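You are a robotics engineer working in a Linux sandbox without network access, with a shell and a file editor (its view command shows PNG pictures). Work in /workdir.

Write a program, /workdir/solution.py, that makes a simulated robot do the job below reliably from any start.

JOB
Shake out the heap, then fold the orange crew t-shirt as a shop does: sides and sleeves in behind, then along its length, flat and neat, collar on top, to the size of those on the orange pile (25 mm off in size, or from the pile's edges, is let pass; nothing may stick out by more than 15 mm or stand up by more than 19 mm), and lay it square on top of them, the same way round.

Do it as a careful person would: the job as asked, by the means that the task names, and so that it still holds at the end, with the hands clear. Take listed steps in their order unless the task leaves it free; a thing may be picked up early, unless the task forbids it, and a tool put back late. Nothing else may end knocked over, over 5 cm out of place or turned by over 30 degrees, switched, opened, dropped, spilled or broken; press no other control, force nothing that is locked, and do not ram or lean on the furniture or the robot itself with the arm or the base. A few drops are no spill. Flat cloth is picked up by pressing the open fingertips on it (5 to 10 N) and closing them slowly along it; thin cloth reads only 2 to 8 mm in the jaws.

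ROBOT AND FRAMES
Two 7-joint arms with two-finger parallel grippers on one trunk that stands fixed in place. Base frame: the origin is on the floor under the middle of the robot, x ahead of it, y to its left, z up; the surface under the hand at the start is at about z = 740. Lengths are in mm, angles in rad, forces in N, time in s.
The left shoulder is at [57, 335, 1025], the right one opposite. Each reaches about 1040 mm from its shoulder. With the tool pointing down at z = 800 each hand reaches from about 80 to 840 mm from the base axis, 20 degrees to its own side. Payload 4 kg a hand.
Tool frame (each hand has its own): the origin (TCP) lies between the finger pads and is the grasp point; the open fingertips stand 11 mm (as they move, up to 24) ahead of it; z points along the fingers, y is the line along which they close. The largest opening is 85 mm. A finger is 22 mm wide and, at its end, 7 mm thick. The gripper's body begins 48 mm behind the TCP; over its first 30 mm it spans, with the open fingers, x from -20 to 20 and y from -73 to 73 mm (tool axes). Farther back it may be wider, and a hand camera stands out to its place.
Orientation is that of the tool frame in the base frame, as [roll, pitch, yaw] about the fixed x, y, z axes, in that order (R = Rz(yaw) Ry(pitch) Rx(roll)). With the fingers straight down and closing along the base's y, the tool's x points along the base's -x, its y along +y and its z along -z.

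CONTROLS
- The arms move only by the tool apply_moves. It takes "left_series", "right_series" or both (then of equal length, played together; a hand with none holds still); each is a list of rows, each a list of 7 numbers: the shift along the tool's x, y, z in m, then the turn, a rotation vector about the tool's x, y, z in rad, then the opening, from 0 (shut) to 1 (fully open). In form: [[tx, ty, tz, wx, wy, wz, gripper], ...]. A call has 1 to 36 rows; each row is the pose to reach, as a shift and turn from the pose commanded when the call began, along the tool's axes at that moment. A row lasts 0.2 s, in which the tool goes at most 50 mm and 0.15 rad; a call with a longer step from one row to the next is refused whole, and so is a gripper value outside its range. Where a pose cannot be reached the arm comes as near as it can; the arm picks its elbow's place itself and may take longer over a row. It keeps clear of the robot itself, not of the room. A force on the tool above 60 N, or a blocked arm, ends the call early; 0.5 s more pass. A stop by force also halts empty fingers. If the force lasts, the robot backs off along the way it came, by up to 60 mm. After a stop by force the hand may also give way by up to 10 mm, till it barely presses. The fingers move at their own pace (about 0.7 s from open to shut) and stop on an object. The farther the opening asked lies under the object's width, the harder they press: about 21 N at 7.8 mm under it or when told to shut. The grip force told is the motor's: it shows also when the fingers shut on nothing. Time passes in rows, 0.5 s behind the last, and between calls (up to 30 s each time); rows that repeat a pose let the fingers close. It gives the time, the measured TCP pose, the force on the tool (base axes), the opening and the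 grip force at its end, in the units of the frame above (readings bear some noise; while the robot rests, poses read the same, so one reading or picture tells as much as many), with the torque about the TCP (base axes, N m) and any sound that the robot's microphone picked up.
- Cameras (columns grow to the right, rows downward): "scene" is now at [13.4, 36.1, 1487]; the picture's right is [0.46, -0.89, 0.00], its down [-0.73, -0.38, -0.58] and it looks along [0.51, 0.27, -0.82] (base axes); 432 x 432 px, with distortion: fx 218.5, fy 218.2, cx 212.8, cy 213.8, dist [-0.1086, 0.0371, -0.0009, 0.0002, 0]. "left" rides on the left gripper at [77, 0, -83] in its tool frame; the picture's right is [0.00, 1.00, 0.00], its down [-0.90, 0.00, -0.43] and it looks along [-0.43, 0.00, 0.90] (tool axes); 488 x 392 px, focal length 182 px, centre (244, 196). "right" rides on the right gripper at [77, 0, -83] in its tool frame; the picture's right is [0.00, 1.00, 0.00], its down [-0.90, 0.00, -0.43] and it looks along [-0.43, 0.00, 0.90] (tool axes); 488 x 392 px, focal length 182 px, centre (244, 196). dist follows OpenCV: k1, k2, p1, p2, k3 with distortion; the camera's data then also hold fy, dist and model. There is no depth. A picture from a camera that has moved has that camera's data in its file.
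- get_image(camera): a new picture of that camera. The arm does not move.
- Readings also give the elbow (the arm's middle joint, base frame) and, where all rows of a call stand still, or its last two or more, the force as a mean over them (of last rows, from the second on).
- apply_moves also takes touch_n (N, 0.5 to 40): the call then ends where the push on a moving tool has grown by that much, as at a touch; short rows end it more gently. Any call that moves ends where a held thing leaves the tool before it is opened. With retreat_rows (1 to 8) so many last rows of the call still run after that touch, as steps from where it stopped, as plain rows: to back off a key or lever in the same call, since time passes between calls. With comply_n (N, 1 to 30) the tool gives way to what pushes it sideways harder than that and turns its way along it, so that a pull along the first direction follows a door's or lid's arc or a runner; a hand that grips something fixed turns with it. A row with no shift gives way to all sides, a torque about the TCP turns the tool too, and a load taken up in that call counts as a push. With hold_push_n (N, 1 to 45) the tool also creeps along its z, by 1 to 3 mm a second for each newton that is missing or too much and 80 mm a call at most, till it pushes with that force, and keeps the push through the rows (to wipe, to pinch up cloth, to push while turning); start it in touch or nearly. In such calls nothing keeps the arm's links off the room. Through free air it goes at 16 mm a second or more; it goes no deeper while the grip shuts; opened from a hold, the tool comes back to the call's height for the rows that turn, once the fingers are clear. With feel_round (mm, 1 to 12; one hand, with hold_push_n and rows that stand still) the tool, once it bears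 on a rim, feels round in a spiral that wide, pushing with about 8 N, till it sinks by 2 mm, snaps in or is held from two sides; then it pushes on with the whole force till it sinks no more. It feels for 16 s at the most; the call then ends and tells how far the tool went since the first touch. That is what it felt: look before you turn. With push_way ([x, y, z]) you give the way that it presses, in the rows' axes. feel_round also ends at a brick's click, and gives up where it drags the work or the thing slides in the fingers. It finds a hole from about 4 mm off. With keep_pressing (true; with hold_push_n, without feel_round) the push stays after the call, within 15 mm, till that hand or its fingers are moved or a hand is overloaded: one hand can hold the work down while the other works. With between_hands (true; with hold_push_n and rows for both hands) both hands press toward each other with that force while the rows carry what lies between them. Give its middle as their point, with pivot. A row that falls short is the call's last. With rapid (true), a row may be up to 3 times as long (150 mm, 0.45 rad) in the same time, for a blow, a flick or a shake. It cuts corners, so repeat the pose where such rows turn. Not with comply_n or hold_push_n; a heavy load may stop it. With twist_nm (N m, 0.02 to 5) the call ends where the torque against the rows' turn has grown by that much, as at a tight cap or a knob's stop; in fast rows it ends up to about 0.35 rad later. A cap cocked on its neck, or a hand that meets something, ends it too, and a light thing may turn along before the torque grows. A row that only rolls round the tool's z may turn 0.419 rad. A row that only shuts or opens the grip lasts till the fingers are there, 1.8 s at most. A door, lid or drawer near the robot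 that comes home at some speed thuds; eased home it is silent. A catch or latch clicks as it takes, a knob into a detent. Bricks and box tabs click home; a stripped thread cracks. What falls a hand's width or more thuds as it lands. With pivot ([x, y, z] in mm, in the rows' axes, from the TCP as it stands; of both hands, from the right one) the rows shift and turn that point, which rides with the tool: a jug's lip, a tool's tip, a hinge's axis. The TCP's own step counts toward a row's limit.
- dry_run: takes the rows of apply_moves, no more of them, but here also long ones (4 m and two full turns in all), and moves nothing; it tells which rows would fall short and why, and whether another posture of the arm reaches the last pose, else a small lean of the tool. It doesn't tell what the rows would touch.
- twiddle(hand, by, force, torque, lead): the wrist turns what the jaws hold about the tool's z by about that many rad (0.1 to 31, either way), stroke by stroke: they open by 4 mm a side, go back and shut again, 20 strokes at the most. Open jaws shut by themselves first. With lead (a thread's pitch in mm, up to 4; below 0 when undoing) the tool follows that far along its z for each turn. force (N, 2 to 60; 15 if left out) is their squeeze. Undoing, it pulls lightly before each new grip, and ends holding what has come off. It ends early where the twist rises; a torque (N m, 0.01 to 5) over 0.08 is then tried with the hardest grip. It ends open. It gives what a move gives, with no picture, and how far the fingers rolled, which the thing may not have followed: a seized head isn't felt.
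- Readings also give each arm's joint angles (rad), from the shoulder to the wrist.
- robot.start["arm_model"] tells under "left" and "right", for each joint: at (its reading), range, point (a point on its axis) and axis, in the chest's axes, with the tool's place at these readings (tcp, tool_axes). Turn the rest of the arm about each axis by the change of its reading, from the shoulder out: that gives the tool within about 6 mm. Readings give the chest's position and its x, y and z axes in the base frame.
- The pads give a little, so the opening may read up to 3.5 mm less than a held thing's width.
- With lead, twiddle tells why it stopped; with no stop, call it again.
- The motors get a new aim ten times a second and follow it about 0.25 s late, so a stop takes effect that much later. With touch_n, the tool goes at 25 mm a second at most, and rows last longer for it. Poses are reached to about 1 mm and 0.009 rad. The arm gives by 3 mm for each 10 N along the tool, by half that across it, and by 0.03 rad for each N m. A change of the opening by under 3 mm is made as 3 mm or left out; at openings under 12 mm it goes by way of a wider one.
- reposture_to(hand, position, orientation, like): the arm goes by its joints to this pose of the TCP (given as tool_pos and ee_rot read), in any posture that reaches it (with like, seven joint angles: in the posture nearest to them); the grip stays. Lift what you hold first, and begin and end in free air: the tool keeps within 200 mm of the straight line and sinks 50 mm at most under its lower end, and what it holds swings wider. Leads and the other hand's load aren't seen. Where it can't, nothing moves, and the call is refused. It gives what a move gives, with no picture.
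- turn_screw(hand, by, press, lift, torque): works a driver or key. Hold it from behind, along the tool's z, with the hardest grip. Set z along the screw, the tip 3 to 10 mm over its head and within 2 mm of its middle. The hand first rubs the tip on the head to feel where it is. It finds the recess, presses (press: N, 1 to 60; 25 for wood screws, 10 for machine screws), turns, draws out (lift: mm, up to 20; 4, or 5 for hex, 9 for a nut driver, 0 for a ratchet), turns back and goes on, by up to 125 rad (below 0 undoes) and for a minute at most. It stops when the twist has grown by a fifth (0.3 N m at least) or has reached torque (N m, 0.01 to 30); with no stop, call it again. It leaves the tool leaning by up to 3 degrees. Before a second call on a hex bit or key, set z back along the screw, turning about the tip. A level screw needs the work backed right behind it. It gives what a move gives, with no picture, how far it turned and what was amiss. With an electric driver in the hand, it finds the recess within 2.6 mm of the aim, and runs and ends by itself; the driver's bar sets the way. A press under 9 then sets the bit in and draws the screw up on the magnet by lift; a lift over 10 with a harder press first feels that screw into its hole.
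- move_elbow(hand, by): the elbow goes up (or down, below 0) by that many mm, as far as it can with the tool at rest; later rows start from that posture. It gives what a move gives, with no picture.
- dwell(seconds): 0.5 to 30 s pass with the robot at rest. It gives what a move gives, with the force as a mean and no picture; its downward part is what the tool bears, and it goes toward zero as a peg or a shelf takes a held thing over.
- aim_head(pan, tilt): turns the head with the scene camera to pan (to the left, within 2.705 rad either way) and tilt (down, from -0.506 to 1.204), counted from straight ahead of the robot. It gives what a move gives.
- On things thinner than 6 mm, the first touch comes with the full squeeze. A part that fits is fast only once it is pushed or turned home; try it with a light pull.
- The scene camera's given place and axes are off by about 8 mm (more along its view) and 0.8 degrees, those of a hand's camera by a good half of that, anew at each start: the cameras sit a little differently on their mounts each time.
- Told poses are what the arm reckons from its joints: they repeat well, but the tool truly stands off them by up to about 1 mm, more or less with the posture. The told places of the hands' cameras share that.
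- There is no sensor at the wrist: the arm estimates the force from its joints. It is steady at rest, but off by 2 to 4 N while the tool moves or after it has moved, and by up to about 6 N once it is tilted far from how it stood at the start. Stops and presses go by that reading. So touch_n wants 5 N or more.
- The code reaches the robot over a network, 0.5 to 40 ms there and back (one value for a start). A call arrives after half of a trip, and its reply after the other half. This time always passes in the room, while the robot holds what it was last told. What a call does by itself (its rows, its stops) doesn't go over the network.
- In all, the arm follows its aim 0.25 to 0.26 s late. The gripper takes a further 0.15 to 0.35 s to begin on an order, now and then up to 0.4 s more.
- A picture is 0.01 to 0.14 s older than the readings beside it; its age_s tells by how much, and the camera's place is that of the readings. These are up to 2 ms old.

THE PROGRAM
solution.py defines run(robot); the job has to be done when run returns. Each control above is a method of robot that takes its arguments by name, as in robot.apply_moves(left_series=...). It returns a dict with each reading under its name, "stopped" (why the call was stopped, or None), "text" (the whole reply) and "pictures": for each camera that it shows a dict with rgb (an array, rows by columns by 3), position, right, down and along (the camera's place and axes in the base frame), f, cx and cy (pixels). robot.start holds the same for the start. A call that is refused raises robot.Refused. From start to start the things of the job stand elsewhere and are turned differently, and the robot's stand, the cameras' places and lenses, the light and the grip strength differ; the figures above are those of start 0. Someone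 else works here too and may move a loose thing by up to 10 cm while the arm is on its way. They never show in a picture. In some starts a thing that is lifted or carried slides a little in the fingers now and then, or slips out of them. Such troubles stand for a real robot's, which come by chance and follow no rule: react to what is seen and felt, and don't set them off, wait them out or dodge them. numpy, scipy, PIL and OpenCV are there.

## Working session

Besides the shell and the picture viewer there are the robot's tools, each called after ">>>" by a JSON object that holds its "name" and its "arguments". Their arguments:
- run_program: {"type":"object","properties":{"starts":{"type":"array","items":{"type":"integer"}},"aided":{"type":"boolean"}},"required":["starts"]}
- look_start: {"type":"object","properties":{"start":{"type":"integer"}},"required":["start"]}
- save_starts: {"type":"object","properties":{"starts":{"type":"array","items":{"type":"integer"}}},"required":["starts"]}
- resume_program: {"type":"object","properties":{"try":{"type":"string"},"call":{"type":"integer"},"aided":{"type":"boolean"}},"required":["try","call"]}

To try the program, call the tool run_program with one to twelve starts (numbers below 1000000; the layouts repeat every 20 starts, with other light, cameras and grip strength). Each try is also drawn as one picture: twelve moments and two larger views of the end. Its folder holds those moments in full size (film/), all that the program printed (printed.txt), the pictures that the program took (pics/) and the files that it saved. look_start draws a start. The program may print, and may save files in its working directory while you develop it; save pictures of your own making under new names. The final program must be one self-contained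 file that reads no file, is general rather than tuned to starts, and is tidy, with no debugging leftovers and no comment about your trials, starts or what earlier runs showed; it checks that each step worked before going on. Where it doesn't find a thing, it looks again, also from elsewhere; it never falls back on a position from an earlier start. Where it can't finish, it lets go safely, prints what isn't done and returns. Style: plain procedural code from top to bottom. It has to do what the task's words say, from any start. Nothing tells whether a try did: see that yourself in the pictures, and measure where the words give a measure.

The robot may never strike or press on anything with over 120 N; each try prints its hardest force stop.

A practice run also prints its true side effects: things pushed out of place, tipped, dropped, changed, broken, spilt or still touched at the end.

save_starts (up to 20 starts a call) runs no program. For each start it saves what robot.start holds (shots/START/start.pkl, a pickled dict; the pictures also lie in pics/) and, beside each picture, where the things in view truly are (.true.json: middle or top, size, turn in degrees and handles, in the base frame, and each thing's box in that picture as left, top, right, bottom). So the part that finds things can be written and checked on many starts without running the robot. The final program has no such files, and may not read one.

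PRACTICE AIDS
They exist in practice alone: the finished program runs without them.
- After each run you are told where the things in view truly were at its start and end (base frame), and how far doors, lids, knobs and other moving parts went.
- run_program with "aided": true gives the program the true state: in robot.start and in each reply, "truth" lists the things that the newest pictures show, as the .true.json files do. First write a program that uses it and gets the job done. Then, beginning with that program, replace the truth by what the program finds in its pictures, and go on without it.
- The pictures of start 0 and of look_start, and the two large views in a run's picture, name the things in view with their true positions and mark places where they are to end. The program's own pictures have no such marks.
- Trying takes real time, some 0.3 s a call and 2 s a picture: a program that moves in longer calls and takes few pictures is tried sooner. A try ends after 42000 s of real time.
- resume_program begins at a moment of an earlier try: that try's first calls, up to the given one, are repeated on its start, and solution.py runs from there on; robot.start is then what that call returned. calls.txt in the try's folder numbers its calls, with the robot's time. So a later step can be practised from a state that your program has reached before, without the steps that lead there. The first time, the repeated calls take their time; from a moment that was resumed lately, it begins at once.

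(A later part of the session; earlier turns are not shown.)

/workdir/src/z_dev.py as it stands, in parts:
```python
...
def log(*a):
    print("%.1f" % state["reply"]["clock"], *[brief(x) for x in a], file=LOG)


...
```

View /workdir/view/sq.png

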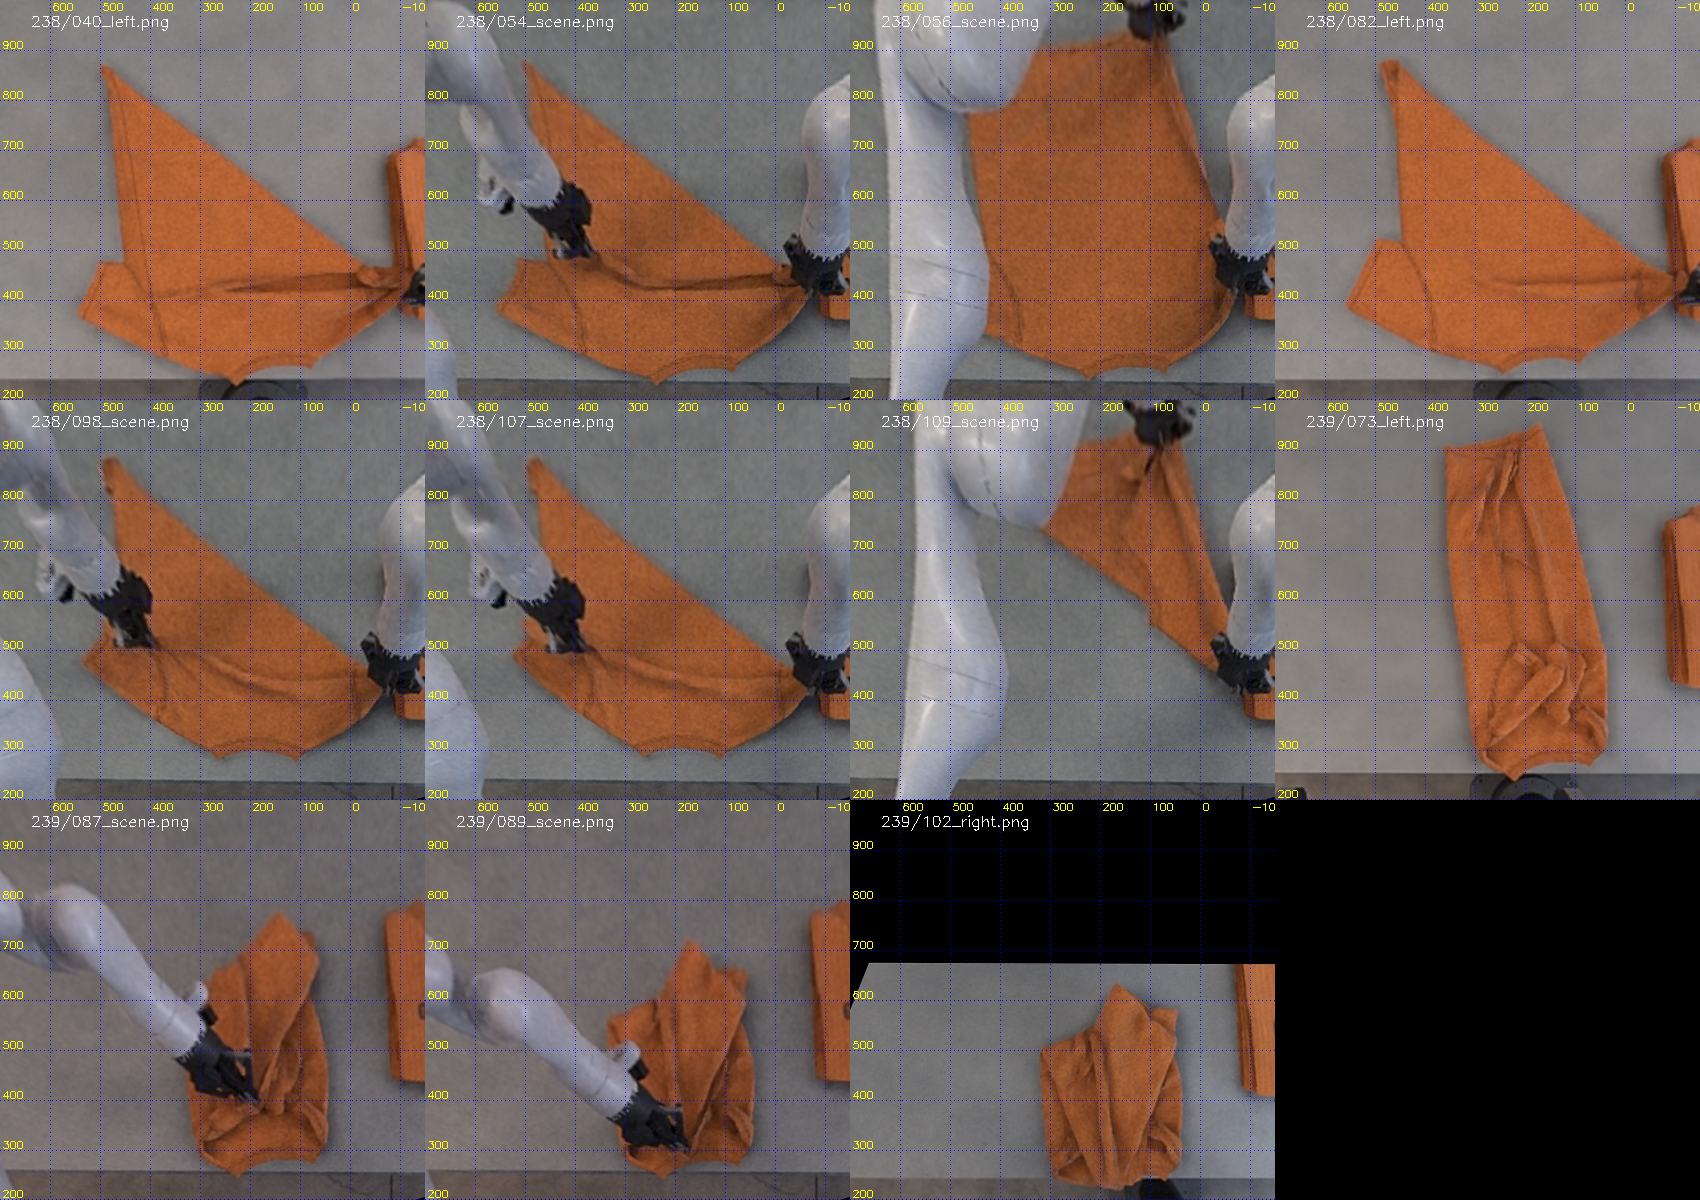

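```bash
cd /workdir && for d in runs/01[6-9]_start???; do python3 - $d <<'EOF'
import sys,re
d=sys.argv[1]; L=open(d+'/log.txt').read().split('\n')
fo=[L[i+k].split(' ',2)[2] for i,l in enumerate(L) if 'swing_over<open_flap' in l for k in (1,2,3) if i+k<len(L) and ' follow ' in L[i+k]][:2]
i=[k for k,l in enumerate(L) if re.match(r'\S+ hem [-\d]',l)]
s=''
if i:
    for l in L[i[0]:]:
        if 'find_pile' in l: break
        m=re.search(r'\. (\w+)<\w+ (\d+) \| l \[(\d+),(\d+),(\d+)\] F\[.*?(-?\d+)\] w([\d.]+)',l)
        if m and m[1] in('press_and_shut',): s+=' %s'%({'2':'(z%s F%s)'%(m[5],m[6]),'4':'w'+m[7]}.get(m[2],'') if float(m[7])<55 or m[2]=='2' else '[x%s z%s F%s]'%(m[3],m[5],m[6]))
        if m and m[1]=='swing_over': s+=' >%s'%m[7]
        if re.match(r'\S+ short ',l): s+=' s'+l.split()[2]
print(d[5:8],d[-3:],fo,s)
EOF
done
```

```text
016 184 ['[-3.12,-7.26,-0.64] 38 48 143']  [x888 z761 F1] (z769 F3) w3.9 >3.9 s{left=-7.69 >3.9 s{left=5.20
016 185 ['[-3.60,-2.89,-0.70] 24 34 142']  [x917 z760 F-2] (z765 F1) w2.1 >2.1 s{left=1.20
016 186 ['[-3.88,-2.63,-0.19] 20 31 154', '[-3.88,-2.63,-0.19] 20 31 154']  [x913 z762 F2] (z766 F3) w1.6 >1.2 s{left=11 >0.0
016 187 ['[-0.61,-5.93,-0.47] 23 40 140']  [x889 z762 F-1] (z770 F5) w6.8 >6.5 s{left=-16 >4.9 s{left=13 >4.9 s{left=8 >4.9 s{left=1.16
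016 188 ['[-0.08,-6.75,-0.55] 31 44 143']  [x892 z763 F-1] (z768 F4) w2.3 >2.3 s{left=3.97
016 189 ['[-2.80,-5.15,-0.36] 29 35 140', '[-2.80,-5.15,-0.36] 29 35 140']  [x893 z761 F1] (z767 F5) w3.1 >3.1 s{left=-4.58
016 190 ['[-0.81,-3.71,-0.35] 28 36 141', '[-0.81,-3.71,-0.35] 28 36 141']  [x869 z762 F4] (z768 F4) w2.3 >2.3 s{left=1.16
016 191 ['[-1.11,-3.30,-0.46] 29 37 144']  [x883 z761 F5] (z768 F2) w2.3 >2.3 s{left=10 >2.3 s{left=2.43
016 195 ['[-0.50,-9,-0.54] 31 47 146']  [x892 z761 F3] (z768 F6) w3.8 >3.1 s{left=-0.89
016 196 ['[-0.56,-10,-0.71] 28 46 141']  [x908 z762 F0] (z768 F2) w3.9 >3.9 s{left=-3.82 >3.9 s{left=11 >3.9 s{left=2.51
016 197 ['[-1.05,-7.84,-0.53] 36 47 143']  [x897 z761 F3] (z769 F2)  w3.6 >3.6 s{left=-16 >3.2 s{left=-10 >3.2 s{left=-11 >3.2 s{left=-12
016 198 ['[-0.55,-9,-0.50] 27 49 144']  [x904 z762 F3] (z769 F5) w4.0 >3.6 s{left=-24 >3.2 s{left=-17 >3.2 s{left=-1.43 >3.2 s{left=-7.14
017 200 ['[-1.28,-3.45,-0.45] 36 46 146']   (z770 F6) w6.0 >5.5 >5.5 s28 >5.5 >5.5
017 201 ['[-0.54,-7.89,-0.34] 37 49 145']   (z770 F6) w3.6 >3.6 >3.6 s4.55
017 202 ['[0.00,0.00,0.00] 0.00 49 141'] 
017 203 ['[-1.13,-6.89,-0.34] 37 50 144']  [x908 z765 F1] (z769 F3) w3.3 >3.3 >3.3 s25 >3.3 >3.3
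017 204 ['[0.00,0.00,0.00] 0.00 45 130'] 
017 205 ['[-2.17,-2.50,-0.43] 30 44 142']  [x868 z762 F2] (z770 F5) w9.9 >9.5 >9.5 s-5.80
017 206 ['[-0.74,-1.66,-0.32] 30 34 149', '[-0.74,-1.66,-0.32] 30 34 149']  [x893 z766 F0] (z767 F1) w1.7 >1.7 s{left=49 >1.7 s{left=-56
017 207 ['[-2.79,-5.94,-0.83] 25 45 136']   (z770 F7) w7.2 >6.8 >6.8
017 208 ['[-0.89,-2.89,-0.19] 30 44 146']  [x881 z766 F5] (z770 F10) w1.6 [x874 z763 F6] (z770 F8) w4.4 >4.4 >4.4
017 209 ['[-3.38,-2.19,-0.33] 19 32 149']  [x922 z764 F3] (z764 F3) w0.0 [x915 z763 F3] (z769 F6) w2.8 [x910 z760 F3] (z766 F6) w6.4 >6.4 s3.81
017 210 ['[-5.39,-3.58,-0.65] 23 39 136', '[-5.39,-3.58,-0.65] 23 39 136']  [x867 z764 F2] (z771 F6) w3.2 >3.2 >3.2 s26 >3.2 >3.2
017 211 ['[-3.82,-3.50,-0.54] 31 39 140', '[-3.82,-3.50,-0.54] 31 39 140']  [x858 z764 F-2] (z767 F0) w5.2 >5.2 s{left=28 >5.2 s{left=6.00 >5.2 s{left=-24
018 212 ['[0.70,-6.11,-0.47] 24 41 144']  [x882 z763 F0] (z768 F0) w5.1 >5.1 s24 >5.1 s4.10
018 213 ['[-0.74,-2.28,-0.45] 26 36 143', '[-0.74,-2.28,-0.45] 26 36 143']  [x859 z766 F4] (z770 F6) w6.4 >6.4 s8 >6.4 s3.36
018 214 ['[-1.14,-3.65,-0.63] 23 40 138']  [x909 z764 F2] (z771 F4) w5.9 >5.9 s5.29
018 215 ['[0.71,-10,-0.52] 30 49 147']  [x913 z764 F1] (z768 F3) w2.8 [x908 z763 F2] (z769 F4) w4.1 >4.1 s24 >4.1 s3.13
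018 216 ['[-2.90,-7.35,-0.84] 29 46 144']  [x886 z762 F2] (z769 F5) w4.8 >4.8 s35 >4.8 s-21
018 217 ['[-4.16,-7.45,-0.67] 25 44 142']  [x915 z767 F4] (z770 F6) w2.8 [x909 z764 F3] (z769 F4) w7.2 >7.2 s5.25
018 218 ['[4.69,-10,-0.29] 23 47 149']  [x913 z761 F6] (z768 F8) w3.2 >3.2 s31 >3.2 s-30
018 219 [] 
018 222 [] 
018 225 ['[-2.36,-2.19,-0.37] 26 33 147']  [x893 z766 F1] (z769 F4) w2.3 [x887 z764 F4] (z770 F7) w4.9 >4.6 s33 >4.6 s-16
018 226 ['[-5.28,-4.39,-0.63] 17 39 140']  [x912 z763 F0] (z768 F3) w4.4 >4.4 s22 >4.4 s0.69
018 227 ['[-1.33,-5.02,-0.21] 28 34 148']  [x897 z766 F2] (z771 F4) w5.2 >4.7 s25 >4.7 s7.18 >4.7 s0.09
019 228 ['[-0.54,-1.93,-0.38] 31 39 141']  [x883 z762 F2] (z769 F4) w4.0 >4.0 s-19 >4.0 s-12 >4.0 s-1.08
019 229 ['[-1.42,-4.69,-0.08] 20 29 141']  [x916 z761 F2] (z767 F6) w2.9 >2.4 s9
019 230 ['[-4.83,-6.47,-0.72] 20 37 140']  [x911 z762 F3] (z770 F6) w5.9 >5.7 s-0.26
019 231 ['[-0.58,-4.37,-0.63] 26 39 138']  [x883 z762 F0] (z770 F4) w7.0 >7.0 s-3.70
019 232 ['[-5.26,-4.42,-0.62] 18 33 143']  [x894 z762 F3] (z769 F7) w4.0 >3.6 s-2.27
019 233 ['[-8,-5.03,-0.79] 22 33 146']  [x904 z763 F4] (z770 F6) w5.3 >4.8 s10
019 234 ['[3.35,-3.71,-0.16] 19 40 140']  [x872 z765 F2] (z769 F0) w4.3 >4.3 s-9
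019 235 ['[-0.52,-8,-0.77] 29 47 143']  [x885 z762 F2] (z770 F5) w6.4 >6.4 s-6.20
019 236 ['[-0.11,-13,-0.55] 31 49 142']  [x888 z762 F3] (z770 F7) w6.4 >6.4 s-21 >6.4 s-3.81
019 237 ['[-1.07,-7.35,-0.52] 35 42 143']  [x897 z762 F1] (z769 F5) w3.6 >3.2 s-7.49
019 238 ['[7.15,-13,0.18] 12 49 144', '[0.00,0.00,0.00] 0.00 40 144'] 
019 239 ['[-0.94,-5.58,-0.48] 40 49 136']  [x896 z762 F3] (z770 F6) w1.9 [x890 z759 F5] (z767 F4) w9.9 >3.4 s72 >3.4 s15 >3.4 s13 >3.4 >3.4 s15
```

```bash
cd /workdir && wc -l src/*.py && cat src/a_head.py src/b_motion.py
```

```text
  136 src/a_head.py
  129 src/b_motion.py
  200 src/c_vision.py
  140 src/d_fit.py
  259 src/e_steps.py
  325 src/f_fold.py
  108 src/g_run.py
   77 src/z_dev.py
 1374 total
"""Shake out the heaped t-shirt, fold it as a shop does and lay it on the pile."""

import re

import cv2
import numpy as np
from scipy.ndimage import gaussian_filter1d
from scipy.spatial import cKDTree
from scipy.spatial.transform import Rotation

HANDS = ("left", "right")
OTHER = {"left": "right", "right": "left"}
SIDE = {"left": 1.0, "right": -1.0}
SHOULDER = {"left": np.array([57.0, 335.0, 1025.0]), "right": np.array([57.0, -335.0, 1025.0])}
HAND_LENGTH = 310.0  # from the wrist to the tool's origin
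CAMERA_ON_HAND = np.array([77.0, 0.0, -83.0])
JAWS = 85.0
TABLE = 740.0
TABLE_EDGE = 245.0
UP = np.array([0.0, 0.0, 1.0])

state = {}  # the robot, its last reply, each hand's commanded pose, and the pile


class Setback(Exception):
    """A step did not work, so that the shirt has to be looked at afresh."""


class DeadEnd(Exception):
    """The job cannot be finished."""


# ---------------------------------------------------------------- geometry

def unit(vector):
    vector = np.asarray(vector, float)
    return vector / max(np.linalg.norm(vector), 1e-9)


def heading(angle):
    return np.array([np.cos(angle), np.sin(angle)])


def angle_of(vector):
    return float(np.arctan2(vector[1], vector[0]))


def wrapped(angle):
    return (angle + np.pi) % (2 * np.pi) - np.pi


def distance(a, b):
    return float(np.linalg.norm(np.subtract(a, b)))


def at_height(spots, z):
    spots = np.asarray(spots, float)[..., :2]
    return np.concatenate([spots, np.full(spots.shape[:-1] + (1,), z)], -1)


def turned(points, angle):
    c, s = np.cos(angle), np.sin(angle)
    return np.asarray(points, float) @ np.array([[c, s], [-s, c]])


def placed(frame, points):
    """Table places of points given in a flat frame."""
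    return turned(points, frame["angle"]) + frame["origin"]


def mirrored(point, line):
    along = unit(line[1] - line[0])
    return 2 * (line[0] + (point - line[0]) @ along * along) - point


def unplaced(frame, points):
    return turned(np.asarray(points, float) - frame["origin"], -frame["angle"])


def rotation(vector):
    return Rotation.from_rotvec(vector).as_matrix()


def turn_between(first, second):
    return Rotation.from_matrix(first.T @ second).as_rotvec()


def azimuth(hand, point):
    return angle_of(np.asarray(point[:2]) - SHOULDER[hand][:2])


def pointing(yaw, lean=0.0, toward=None):
    """Fingers down with the tool's x at yaw, then leant toward a bearing (by default the yaw)."""
    toward = yaw if toward is None else toward
    upright = rotation(yaw * UP) @ np.diag([1.0, -1.0, -1.0])
    return rotation(lean * np.array([np.sin(toward), -np.cos(toward), 0.0])) @ upright


def tilt_and_yaw(axes):
    """An orientation as the turn that leans it from upright, and its yaw."""
    tilt = unit(np.cross(axes[:, 2], UP)) * np.arccos(np.clip(-axes[2, 2], -1, 1))
    return tilt, angle_of((rotation(-tilt) @ axes)[:, 0])


def wrist_span(hand, point, axes):
    return distance(point - HAND_LENGTH * axes[:, 2], SHOULDER[hand])


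def in_air(hand, point, yaw=None):
    """A pose in free air, leaning away from the shoulder as far as the reach asks."""
    point, away = np.asarray(point, float), azimuth(hand, point)
    choices = [pointing(away if yaw is None else yaw, lean, away) for lean in np.arange(0, 1.56, 0.03)]
    return {"at": point, "axes": min(choices, key=lambda axes: max(wrist_span(hand, point, axes), 630.0))}


def tips_ahead(width):
    """How far the fingertips stand ahead of the tool's origin at an opening."""
    return 11 + 55 * (np.sqrt(1 - (0.652 - (JAWS - width) / 114) ** 2) - 0.758)


def table_axes(hand, spot, yaw=None, least=0.0):
    """An orientation with both fingertips level that reaches the spot, its yaw near the one asked."""
    away = azimuth(hand, spot)
    off = 0.0 if yaw is None else wrapped(2 * (yaw - away)) / 2
    choices = [pointing(away + share * off, lean) for share in np.linspace(1, 0, 11) for lean in np.arange(least, 1.07, 0.02)]
    return min(choices, key=lambda axes: max(wrist_span(hand, tips_on(spot, TABLE, axes)["at"], axes), 712.0))


def within_reach(hand, spots, reach=975.0):
    spots = np.asarray(spots)
    return (np.linalg.norm(spots - SHOULDER[hand][:2], axis=-1) < reach) & (spots[..., 0] > TABLE_EDGE + 5)


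def tips_on(spot, z, axes, width=5.0):
    """The pose in which the lowest edge of the fingertips is at height z over the spot."""
    return {"at": at_height(spot, z + 11 * abs(axes[2, 0])) - tips_ahead(width) * axes[:, 2], "axes": axes}


# ---------------------------------------------------------------- motion

def measured(hand):
    reply = state["reply"]
    return {"at": np.array(reply[hand + "_tool_pos"], float),
            "axes": Rotation.from_euler("xyz", reply[hand + "_ee_rot"]).as_matrix()}


def lag(hand, pose):
    """How far the hand is from a pose, in mm; a radian counts as 150 mm."""
    now = measured(hand)
    return max(distance(now["at"], pose["at"]), 150 * np.linalg.norm(turn_between(now["axes"], pose["axes"])))


def note(reply):
    """Keep a reply; a hand that is not where it was sent goes on from where it is."""
    state["reply"] = reply
    for hand in HANDS:
        if lag(hand, state[hand]) > 8:
            state[hand].update(measured(hand))


def waypoints(legs, speed):
    """Cut legs into rows. A leg names, for either hand, a new place, axes or opening."""
    hands = [hand for hand in HANDS if any(hand in leg for leg in legs)]
    rows = {hand: [dict(state[hand])] for hand in hands}
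    for leg in legs:
        starts = {hand: rows[hand][-1] for hand in hands}
        ends = {hand: {**starts[hand], **leg.get(hand, {})} for hand in hands}
        turns = {hand: turn_between(starts[hand]["axes"], ends[hand]["axes"]) for hand in hands}
        way = max(distance(starts[hand]["at"], ends[hand]["at"]) for hand in hands)
        turn = max(np.linalg.norm(turns[hand]) for hand in hands)
        count = int(np.ceil(max(leg.get("rows", 1), way / (0.2 * leg.get("speed", speed)), turn / 0.3)))
        for hand in hands:
            start, end = starts[hand], ends[hand]
            rows[hand] += [{"at": start["at"] + share * (end["at"] - start["at"]),
                            "axes": start["axes"] @ rotation(share * turns[hand]),
                            "open": start["open"] + share * (end["open"] - start["open"])}
                           for share in np.arange(1, count + 1) / count]
    return {hand: rows[hand][1:] for hand in hands}


def send(rows, **options):
    """Send one call's rows; gives the reason why it was stopped, if it was."""
    series = {}
    for hand, poses in rows.items():
        at, axes = state[hand]["at"], state[hand]["axes"]
        series[hand + "_series"] = [[*(axes.T @ (pose["at"] - at) / 1000).tolist(),
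                                     *turn_between(axes, pose["axes"]).tolist(),
                                     float(np.clip(pose["open"] / JAWS, 0, 1))] for pose in poses]
    try:
        reply = state["robot"].apply_moves(**series, **options)
    except state["robot"].Refused as refusal:
        log("REFUSED", refusal)  # DEV
        raise Setback("a move was refused: %s" % refusal) from None
    for hand, poses in rows.items():
        state[hand] = dict(poses[-1])
    note(reply)
    trace(rows, reply)  # DEV
    if reply["stopped"] or not options.get("rapid"):
        for hand in rows:
            state[hand].update(measured(hand))
    return reply["stopped"]


def play(rows):
    """Run one call's rows. Where some of the cloth leaves the fingers but they still hold, go on."""
    keeping = [hand for hand in HANDS if holds(hand) and (hand not in rows or rows[hand][-1]["open"] == 0)]
    for _ in range(3):
        stopped = send(rows, rapid=True)
        if not stopped:
            return
        row = re.search(r"row (\d+).*left the tool", stopped)
        if not row or not all(holds(hand) for hand in keeping):
            break
        legs = [dict(zip(rows, poses)) for poses in zip(*rows.values())]
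        rows = waypoints(legs[min(int(row[1]), len(legs)) - 1:], 650.0)
    raise Setback("a move was stopped: %s" % stopped)


def move(*legs, speed=450.0):
    """Run legs in calls of a few seconds each, and make sure that the hands arrive."""
    rows = waypoints(legs, speed)
    count = len(next(iter(rows.values())))
    for part in np.array_split(np.arange(count), int(np.ceil(count / 15))):
        play({hand: [poses[row] for row in part] for hand, poses in rows.items()})
        goals = {hand: poses[part[-1]] for hand, poses in rows.items()}
        if max(lag(hand, goals[hand]) for hand in goals) > 10:
            play({hand: poses[:36] for hand, poses in waypoints([goals, {}], 250.0).items()})
        if max(lag(hand, goals[hand]) for hand in goals) > 40:
            raise Setback("a hand could not get to its place")


def repose(hand, pose):
    """Take the arm to a pose by its joints, with the elbow up and the wrist untwisted."""
    easy = [-SIDE[hand] * azimuth(hand, pose["at"]), 0.3, 0.0, 1.3, 0.0, 1.1, 0.0]
    try:
        note(state["robot"].reposture_to(hand=hand, position=pose["at"].tolist(), like=easy,
                                         orientation=Rotation.from_matrix(pose["axes"]).as_euler("xyz").tolist()))
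    except state["robot"].Refused as refusal:  # DEV
        log("REFUSED", refusal)  # DEV
    except state["robot"].Refused:
        pass
    state[hand].update(measured(hand))
    log("repose", hand, state["reply"][hand + "_joint angles"], state[hand]["at"])  # DEV


def untwist(hand):
    """Bring back an arm that has wound itself toward the end of a joint's range."""
    joints = state["reply"][hand + "_joint angles"]
    if abs(joints[2]) > 1.3 or abs(joints[4]) > 1.7:
        repose(hand, state[hand])


def shifted(hands, shift):
    return {hand: {"at": state[hand]["at"] + shift} for hand in hands}


def holds(hand):
    return state[hand]["open"] == 0 and state["reply"][hand + "_gripper_width"] > 1.0


def carry(hands, *legs, speed=450.0):
    """Move, and make sure that these hands still hold the cloth."""
    move(*legs, speed=speed)
    if not all(holds(hand) for hand in hands):
        raise Setback("the cloth slipped from the fingers")
```

```bash
cd /workdir && cat src/c_vision.py
```

```text
# ---------------------------------------------------------------- pictures

CELL = 3.0
GRID = np.stack(np.meshgrid(np.arange(150, 1050, CELL), np.arange(-620, 840, CELL), indexing="ij"), -1)
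ORANGE = 0.19


def snap(camera):
    """A picture, with how orange each pixel is and which pixels the hand's open fingers leave free."""
    reply = state["robot"].get_image(camera=camera)
    trace_truth(camera, reply)  # DEV
    picture = prepared(reply["pictures"][camera], camera)
    return {**picture, **state["head"]} if camera == "scene" else picture


def prepared(picture, camera):
    colour = cv2.GaussianBlur(picture["rgb"].astype(np.float32), (0, 0), 0.6)
    rows, columns = np.indices(colour.shape[:2])
    below, aside = rows - picture["cy"], np.abs(columns - picture["cx"])
    free = (below < 22 + 0.4 * np.maximum(aside - 115, 0)) | ((aside < 48) & (below < 105)) | (camera == "scene")
    return {**picture, "free": free.astype(np.float32), "shade": np.log(colour[..., 0] + 10),
            "orange": (colour[..., 0] - colour[..., 2]) / (colour.sum(-1) + 20)}


def pixels(picture, points):
    """Columns and rows at which points appear; off the picture for those that do not."""
    ray = np.asarray(points, float) - picture["position"]
    depth = np.maximum(ray @ picture["along"], 1.0)
    x, y = ray @ picture["right"] / depth, ray @ picture["down"] / depth
    r2 = x * x + y * y
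    k1, k2, p1, p2, k3 = picture["dist"] if picture.get("dist") is not None else np.zeros(5)
    gain = 1 + k1 * r2 + k2 * r2 ** 2 + k3 * r2 ** 3
    column = picture["cx"] + picture["f"] * (x * gain + 2 * p1 * x * y + p2 * (r2 + 2 * x * x))
    row = picture["cy"] + picture.get("fy", picture["f"]) * (y * gain + p1 * (r2 + 2 * y * y) + 2 * p2 * x * y)
    return [np.where((depth < 20) | (r2 > 3.5), -9, value).astype(np.float32) for value in (column, row)]


def orange_at(pictures, points):
    """How orange a grid of points looks in the first picture that shows each; zero where none does."""
    orange = np.zeros(points.shape[:2], np.float32)
    for picture in reversed(pictures):
        place = pixels(picture, points)
        shown = cv2.remap(picture["free"], *place, cv2.INTER_LINEAR) > 0.99
        orange = np.where(shown, cv2.remap(picture["orange"], *place, cv2.INTER_LINEAR), orange)
    return orange


def patches(orange, places, smallest):
    """The orange patches of a grid: outline, area, middle and the places of the lettering on each."""
    cell = distance(places[0, 0], places[0, 1])
    level = max(ORANGE, 0.5 * np.median(orange[orange > ORANGE])) if np.any(orange > ORANGE) else ORANGE
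    mask = cv2.morphologyEx((orange > level).astype(np.uint8), cv2.MORPH_OPEN, np.ones((3, 3), np.uint8))
    found = []
    for contour in cv2.findContours(mask, cv2.RETR_EXTERNAL, cv2.CHAIN_APPROX_NONE)[0]:
        filled = cv2.fillPoly(np.zeros_like(mask), [contour], 1)
        if filled.sum() * cell ** 2 > smallest:
            inner = cv2.erode(filled, np.ones((9, 9), np.uint8)) > 0
            pale = inner & (orange < 0.8 * np.median(orange[filled > 0]))
            found.append({"outline": places[contour[:, 0, 1], contour[:, 0, 0]], "area": filled.sum() * cell ** 2,
                          "middle": places[filled > 0].mean(0), "lettering": places[pale]})
    return found


def shirt_in(pictures, z=TABLE + 4):
    """The shirt as it lies on the table, told apart from the pile."""
    orange = orange_at(pictures, at_height(GRID, z))
    orange[np.all(np.abs(unplaced(state["pile"], GRID)) < state["pile"]["size"] / 2 + [35, 25], -1)] = 0
    found = [patch for patch in patches(orange, GRID, 4000) if patch["outline"][:, 1].max() > state["pile"]["origin"][1] + 100]
    if not found:
        raise Setback("the shirt is not to be seen on the table")
    return max(found, key=lambda patch: patch["area"])


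def hanging_in(picture, below, across):
    """The cloth that hangs in the upright plane through a point, as (offset along across, height)."""
    places = np.stack(np.meshgrid(np.arange(-520, 520, 4.0), np.arange(TABLE - 120, below[2] + 40, 4.0), indexing="ij"), -1)
    points = at_height(below, 0) + places[..., :1] * at_height(across, 0) + places[..., 1:] * UP
    orange = orange_at([picture], points)
    ray = points - picture["position"]
    for z in (TABLE, state["pile"]["top"]):
        behind = picture["position"][:2] + ray[..., :2] * (z - picture["position"][2]) / np.minimum(ray[..., 2:], -1)
        orange[np.all(np.abs(unplaced(state["pile"], behind)) < state["pile"]["size"] / 2 + 32, -1)] = 0
    found = [patch for patch in patches(orange, places, 9000) if patch["outline"][:, 1].max() > below[2] - 300]
    if not found:
        raise Setback("no cloth hangs from the hands")
    return max(found, key=lambda patch: patch["area"])


def rectangle_of(outline):
    """The frame of an oblong patch: its middle, the bearing of its long side and its size."""
    corners = cv2.boxPoints(cv2.minAreaRect(outline.astype(np.float32))).astype(float)
    long_side = max(corners[1] - corners[0], corners[2] - corners[1], key=np.linalg.norm)
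    frame = {"origin": corners.mean(0), "angle": wrapped(2 * angle_of(long_side)) / 2}
    for _ in range(3):
        local = unplaced(frame, outline)
        half = np.ptp(local, axis=0) / 2
        sides = [np.polyfit(*local[(np.abs(local[:, 0]) < 0.7 * half[0]) & (s * local[:, 1] > 0)].T, 1) for s in (-1, 1)]
        frame = {"origin": placed(frame, [(local[:, 0].min() + local[:, 0].max()) / 2, (sides[0][1] + sides[1][1]) / 2]),
                 "angle": frame["angle"] + (sides[0][0] + sides[1][0]) / 2}
    return {**frame, "size": np.array([2 * half[0], sides[1][1] - sides[0][1]])}


def tip_of(outline, direction, inset):
    """A place to pinch, just inside the outline's farthest point in a direction."""
    tip = outline[np.argmax(outline @ direction)]
    near = outline[np.linalg.norm(outline - tip, axis=1) < 50]
    return tip - inset * unit(unit(tip - near.mean(0)) + 0.5 * np.asarray(direction))


def behind_arms(picture, points):
    """Which of these points an arm may hide from the head's camera."""
    links = []
    for hand in HANDS:
        pose = measured(hand)
        joints = [SHOULDER[hand], state["reply"][hand + "_elbow"],
                  *(pose["at"] + pose["axes"] @ point for point in ([0, 0, -HAND_LENGTH], [40, 0, -170], [25, 0, -70]))]
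        links += [np.linspace(first, second, 14) for first, second in zip(joints, joints[1:])]
    arms, rays = np.vstack(links) - picture["position"], points - picture["position"]
    along = rays @ arms.T / np.linalg.norm(rays, axis=1, keepdims=True)
    return ((arms ** 2).sum(1) - along ** 2).min(1) < 66 ** 2


def edge_gaps(picture, points, normals, z, reach):
    """How far out along each normal the cloth's edge lies from each point; NaN where none shows."""
    steps = np.arange(-reach, reach + 1, 2.0)
    orange = orange_at([picture], at_height(points[:, None] + steps[:, None] * normals[:, None], z))
    level = 0.5 * np.median(orange[orange > ORANGE]) if np.any(orange > ORANGE) else ORANGE
    ends = (orange[:, :-1] > level) & (orange[:, 1:] <= level)
    last = ends.shape[1] - 1 - ends[:, ::-1].argmax(1)
    inside, outside = (orange[np.arange(len(points)), last + step] for step in (0, 1))
    shown = ends.any(1) & ~behind_arms(picture, at_height(points + steps[last, None] * normals, z))
    return np.where(shown, steps[last] + 2 * (inside - level) / np.maximum(inside - outside, 1e-6), np.nan)


def bow_of(gaps):
    """The parabola through gaps that are spaced from -1 to 1; some of them are NaN and some are stray."""
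    seen = np.isfinite(gaps)
    if seen.sum() < 6:
        return np.zeros(3)
    rows, curve = np.vander(np.linspace(-1, 1, len(gaps))[seen], 3), np.array([0, 0, np.median(gaps[seen])])
    for width in (30, 20, 12, 9):
        weighted = rows.T / (1 + ((gaps[seen] - rows @ curve) / width) ** 2) ** 2
        curve = np.linalg.solve(weighted @ rows + np.diag([0.2, 0.05, 1e-6]), weighted @ gaps[seen])
    return curve


def adjust_head_camera(shirt):
    """Correct the head camera's place, so that it sees the shirt's outline where the hand's camera does."""
    picture = snap("scene")
    rim, normals = resample(shirt["outline"], 10)
    gaps = edge_gaps(picture, rim, normals, TABLE + 4, 36)
    rim, normals, gaps = (values[np.isfinite(gaps)] for values in (rim, normals, gaps))
    rays = at_height(rim + gaps[:, None] * normals, TABLE + 4) - picture["position"]

    def misses(change):
        place, ways = picture["position"] + 8 * change[:3], rays @ rotation(0.012 * change[3:]).T
        hits = place + ways * (TABLE + 4 - place[2]) / ways[:, 2:]
        return ((hits[:, :2] - rim) * normals).sum(1)

    effects = np.stack([misses(step) - misses(np.zeros(6)) for step in np.eye(6)], 1)
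    change = np.zeros(6)
    for width in (20, 12, 8, 6, 4, 4, 3, 3):
        weighted = effects.T / (1 + (misses(change) / width) ** 2) ** 2
        change -= np.linalg.solve(weighted @ effects + 30 * np.eye(6), weighted @ misses(change) + 30 * change)
    log("head", change, len(gaps), np.mean(np.abs(misses(change)) < 3))  # DEV
    state["head"] = {"position": picture["position"] + 8 * change[:3],
                     **{axis: rotation(0.012 * change[3:]) @ picture[axis] for axis in ("right", "down", "along")}}


def faint_line(picture, frame, start, along, across, reach, marks):
    """How far across from a start a faint line on the cloth lies; marks pairs offsets from it with their brightness."""
    offsets, lengths = np.arange(-reach - 10, reach + 11.0), np.linspace(0, 1, 45)
    responses = []
    for slope in np.arange(-14, 15, 2):
        local = start + lengths[:, None, None] * (along + slope * np.array(across)) + offsets[:, None] * across
        shade = cv2.remap(picture["shade"], *pixels(picture, at_height(placed(frame, local), TABLE + 8)), cv2.INTER_LINEAR)
        response = sum(weight * np.roll(gaussian_filter1d(shade, 1.5, axis=1), -offset, axis=1) for offset, weight in marks)
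        responses.append(np.sort(response, axis=0)[8:-8].mean(0)[10:-10])
    log("faint", np.max(responses) * 100, np.max(responses) / np.std(responses))  # DEV
    return np.max(responses, axis=0).argmax() - reach


def heights_at(pictures, places, levels):
    """The height of the cloth over a grid of places: the level at which two pictures, side by side, show the same grain.

    Where they match at no level, the lowest is given; small high spots are taken for mismatches.
    """
    def blurred(image, width):
        return cv2.GaussianBlur(image, (0, 0), width)

    grains = [picture["shade"] - gaussian_filter1d(picture["shade"], 2, axis=1) for picture in pictures]
    grains = [grain / np.sqrt(blurred(grain ** 2, 2.5) + 2e-5) for grain in grains]
    likeness = []
    for z in levels:
        a, b = (cv2.remap(grain, *pixels(picture, at_height(places, z)), cv2.INTER_CUBIC) for grain, picture in zip(grains, pictures))
        likeness.append(blurred(a * b, 5) / np.sqrt(blurred(a * a, 5) * blurred(b * b, 5) + 1e-9))
    best = np.where(np.max(likeness, axis=0) > 0.45, np.argmax(likeness, axis=0), 0).astype(np.uint8)
    return blurred(levels[cv2.morphologyEx(cv2.medianBlur(best, 9), cv2.MORPH_OPEN, np.ones((23, 23), np.uint8))], 3)
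```

```bash
cd /workdir && cat src/d_fit.py
```

```text
# ---------------------------------------------------------------- the shirt's pattern

# Half the outline of the shirt lying flat, as (across from the middle, up from the hem).
HALF_PATTERN = np.array([(0, 656), (25, 657), (50, 662), (75, 673), (140, 641), (210, 616), (371, 515),
                         (298, 391), (250, 398), (243, 0), (0, 0)], float)
PATTERN = np.vstack([HALF_PATTERN[::-1], HALF_PATTERN[1:-1] * [-1, 1]])
HALF_WIDTH, LENGTH, LETTERING = 243.0, 673.0, 457.0


def resample(polygon, step, smooth=7.0):
    """Evenly spaced points round a closed polygon, and their outward normals."""
    closed = np.vstack([polygon, polygon[:1]]).astype(float)
    along = np.r_[0, np.cumsum(np.linalg.norm(np.diff(closed, axis=0), axis=1))]
    marks = np.linspace(0, along[-1], max(int(along[-1] / step), 8), endpoint=False)
    points = np.stack([np.interp(marks, along, closed[:, k]) for k in (0, 1)], 1)
    tangent = gaussian_filter1d(points, smooth / step, axis=0, order=1, mode="wrap")
    normals = np.sign(cv2.contourArea(points.astype(np.float32), True)) * tangent[:, ::-1] * [1, -1]
    return points, normals / (np.linalg.norm(normals, axis=1, keepdims=True) + 1e-9)


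EDGE, EDGE_NORMALS = resample(PATTERN, 10)
EDGE_WEIGHT = np.where(EDGE[:, 1] < 380, 0.55, np.where(np.abs(EDGE[:, 0]) < 90, 2.0, 1.2))


def settle(fit, rim, normals):
    """Slide and turn the pattern onto a rim, noting how well each point of its edge is met."""
    fit, tree = dict(fit), cKDTree(np.hstack([rim, 22 * normals]))
    for width in (24, 18, 14, 12, 10, 10, 10):
        points = placed(fit, EDGE)
        far, i = tree.query(np.hstack([points, 22 * turned(EDGE_NORMALS, fit["angle"])]))
        fit["met"] = np.exp(-0.5 * (far / width) ** 2)
        weight = fit["met"] + 1e-6
        middle = weight @ points / weight.sum()
        arm = points - middle
        rows = np.c_[normals[i], (arm[:, 0] * normals[i, 1] - arm[:, 1] * normals[i, 0]) / 200]
        gap = ((rim[i] - points) * normals[i]).sum(1)
        step = np.linalg.solve(rows.T @ (rows * weight[:, None]) + 0.3 * np.eye(3), rows.T @ (gap * weight))
        fit["origin"] = turned(fit["origin"] - middle, step[2] / 200) + middle + step[:2]
        fit["angle"] += step[2] / 200
    return fit


def depth_in(polygon, points):
    """How far each point lies inside the polygon; below zero outside."""
    polygon = np.asarray(polygon, np.float32)
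    return np.array([cv2.pointPolygonTest(polygon, (float(x), float(y)), True) for x, y in points])


def filling(outline, step):
    low = outline.min(0)
    mask = np.zeros(((outline.max(0) - low) / step).astype(int) + 2, np.uint8)
    cv2.fillPoly(mask, [np.round((outline - low) / step).astype(np.int32)[:, ::-1]], 1)
    return np.argwhere(mask) * step + low


def best_spot(shirt, frame, hand, direction, margin, reach=1005.0):
    """The place that the hand reaches, a margin inside the outline, that lies farthest in a direction of the frame."""
    places = filling(shirt["outline"], CELL)
    places = places[(cKDTree(shirt["outline"]).query(places)[0] > margin) & within_reach(hand, places, reach)]
    if not len(places):
        raise Setback("the shirt is out of reach")
    local = unplaced(frame, places)
    return local[np.argmax(local @ direction)]


def fit_pattern(shirt):
    """The pose of the pattern that explains most of the outline of a partly open shirt."""
    rim, normals = resample(shirt["outline"], 4)
    guesses = []
    for angle in np.arange(0, 2 * np.pi, 0.07):
        i, j = np.nonzero(turned(EDGE_NORMALS, angle) @ normals[::2].T > 0.94)
        cells = np.round((rim[::2][j] - turned(EDGE - [0, LETTERING], angle)[i]) / 12).astype(int)
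        low = cells.min(0)
        votes = np.zeros(cells.max(0) - low + 1, np.float32)
        np.add.at(votes, tuple((cells - low).T), EDGE_WEIGHT[i])
        votes = cv2.GaussianBlur(votes, (0, 0), 0.9)
        best = np.unravel_index(votes.argmax(), votes.shape)
        guesses.append((votes.max(), angle, (best + low) * 12.0 - turned([0, LETTERING], angle)))
    inner = filling(shirt["outline"], 15)
    fits = []
    for _, angle, origin in sorted(guesses, key=lambda guess: -guess[0])[:36]:
        fit = settle({"angle": angle, "origin": origin}, rim, normals)
        spill = np.mean(depth_in(PATTERN, unplaced(fit, inner)) < -15)
        in_band = np.all(np.abs(unplaced(fit, shirt["lettering"]) - [0, LETTERING]) < [110, 40], axis=1)
        fit["ink"] = in_band.sum() * CELL ** 2
        fit["score"] = 10 * fit["met"] @ EDGE_WEIGHT - 2500 * spill + min(fit["ink"] / 8, 150)
        fits.append(fit)
    return max(fits, key=lambda fit: fit["score"])


def anchored(frame, shirt, direction, level):
    """The frame, tied to the part of the outline that lies beyond a level in one of its directions."""
    rim, normals = resample(unplaced(frame, shirt["outline"]), 8)
    part = rim @ direction > level
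    return {**frame, "rim": rim[part], "normals": normals[part]}


def follow(frame, picture):
    """Where an anchored frame has slid to, as the head's camera sees it, and what share of its rim is in place."""
    rim, normals = placed(frame, frame["rim"]), turned(frame["normals"], frame["angle"])
    gaps, middle = edge_gaps(picture, rim, normals, TABLE + 5, 44), rim.mean(0)
    effects = np.c_[normals, (turned(rim - middle, np.pi / 2) * normals).sum(1) / 200]
    step = np.zeros(3)
    for width in (25, 16, 11, 8, 6, 6):
        weight = np.nan_to_num(1 / (1 + ((gaps - effects @ step) / width) ** 2) ** 2)
        step = np.linalg.solve(effects.T * weight @ effects + np.diag([1.5, 1.5, 25]), effects.T * weight @ np.nan_to_num(gaps))
    in_view = max(np.sum(~behind_arms(picture, at_height(rim, TABLE))), 20)
    log("follow", step, weight.sum(), in_view, len(rim))  # DEV
    return {**frame, "origin": turned(frame["origin"] - middle, step[2] / 200) + middle + step[:2],
            "angle": frame["angle"] + step[2] / 200, "in place": weight.sum() / in_view}


def share_met(fit, across, up):
    """How well the shirt follows the pattern's edge within a range across and a range up."""
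    part = (EDGE[:, 0] >= min(across)) & (EDGE[:, 0] <= max(across)) & (EDGE[:, 1] >= up[0]) & (EDGE[:, 1] <= up[1])
    return float(fit["met"][part].mean())


def edges_across(local, side, levels):
    """How far across the outline's left (side 1) or right (-1) edge lies at some levels up."""
    bands = [side * local[np.abs(local[:, 1] - level) < 8, 0] for level in levels]
    if sum(len(band) > 0 for band in bands) < 0.8 * len(bands):
        raise Setback("the shirt has lost its shape")
    return np.interp(levels, *np.transpose([(level, side * band.max()) for level, band in zip(levels, bands) if len(band)]))


def edge_line(local, side, up):
    """Slope and offset of that edge within a range up."""
    levels = np.linspace(*up, 12)
    return np.polyfit(levels, edges_across(local, side, levels), 1)


def edge_at(local, across, sense):
    """How far up (sense 1) or down (-1) the outline reaches at a place across."""
    near = local[np.abs(local[:, 0] - across) < 12, 1]
    if not len(near):
        raise Setback("the shirt has lost its shape")
    return sense * np.max(sense * near)
```

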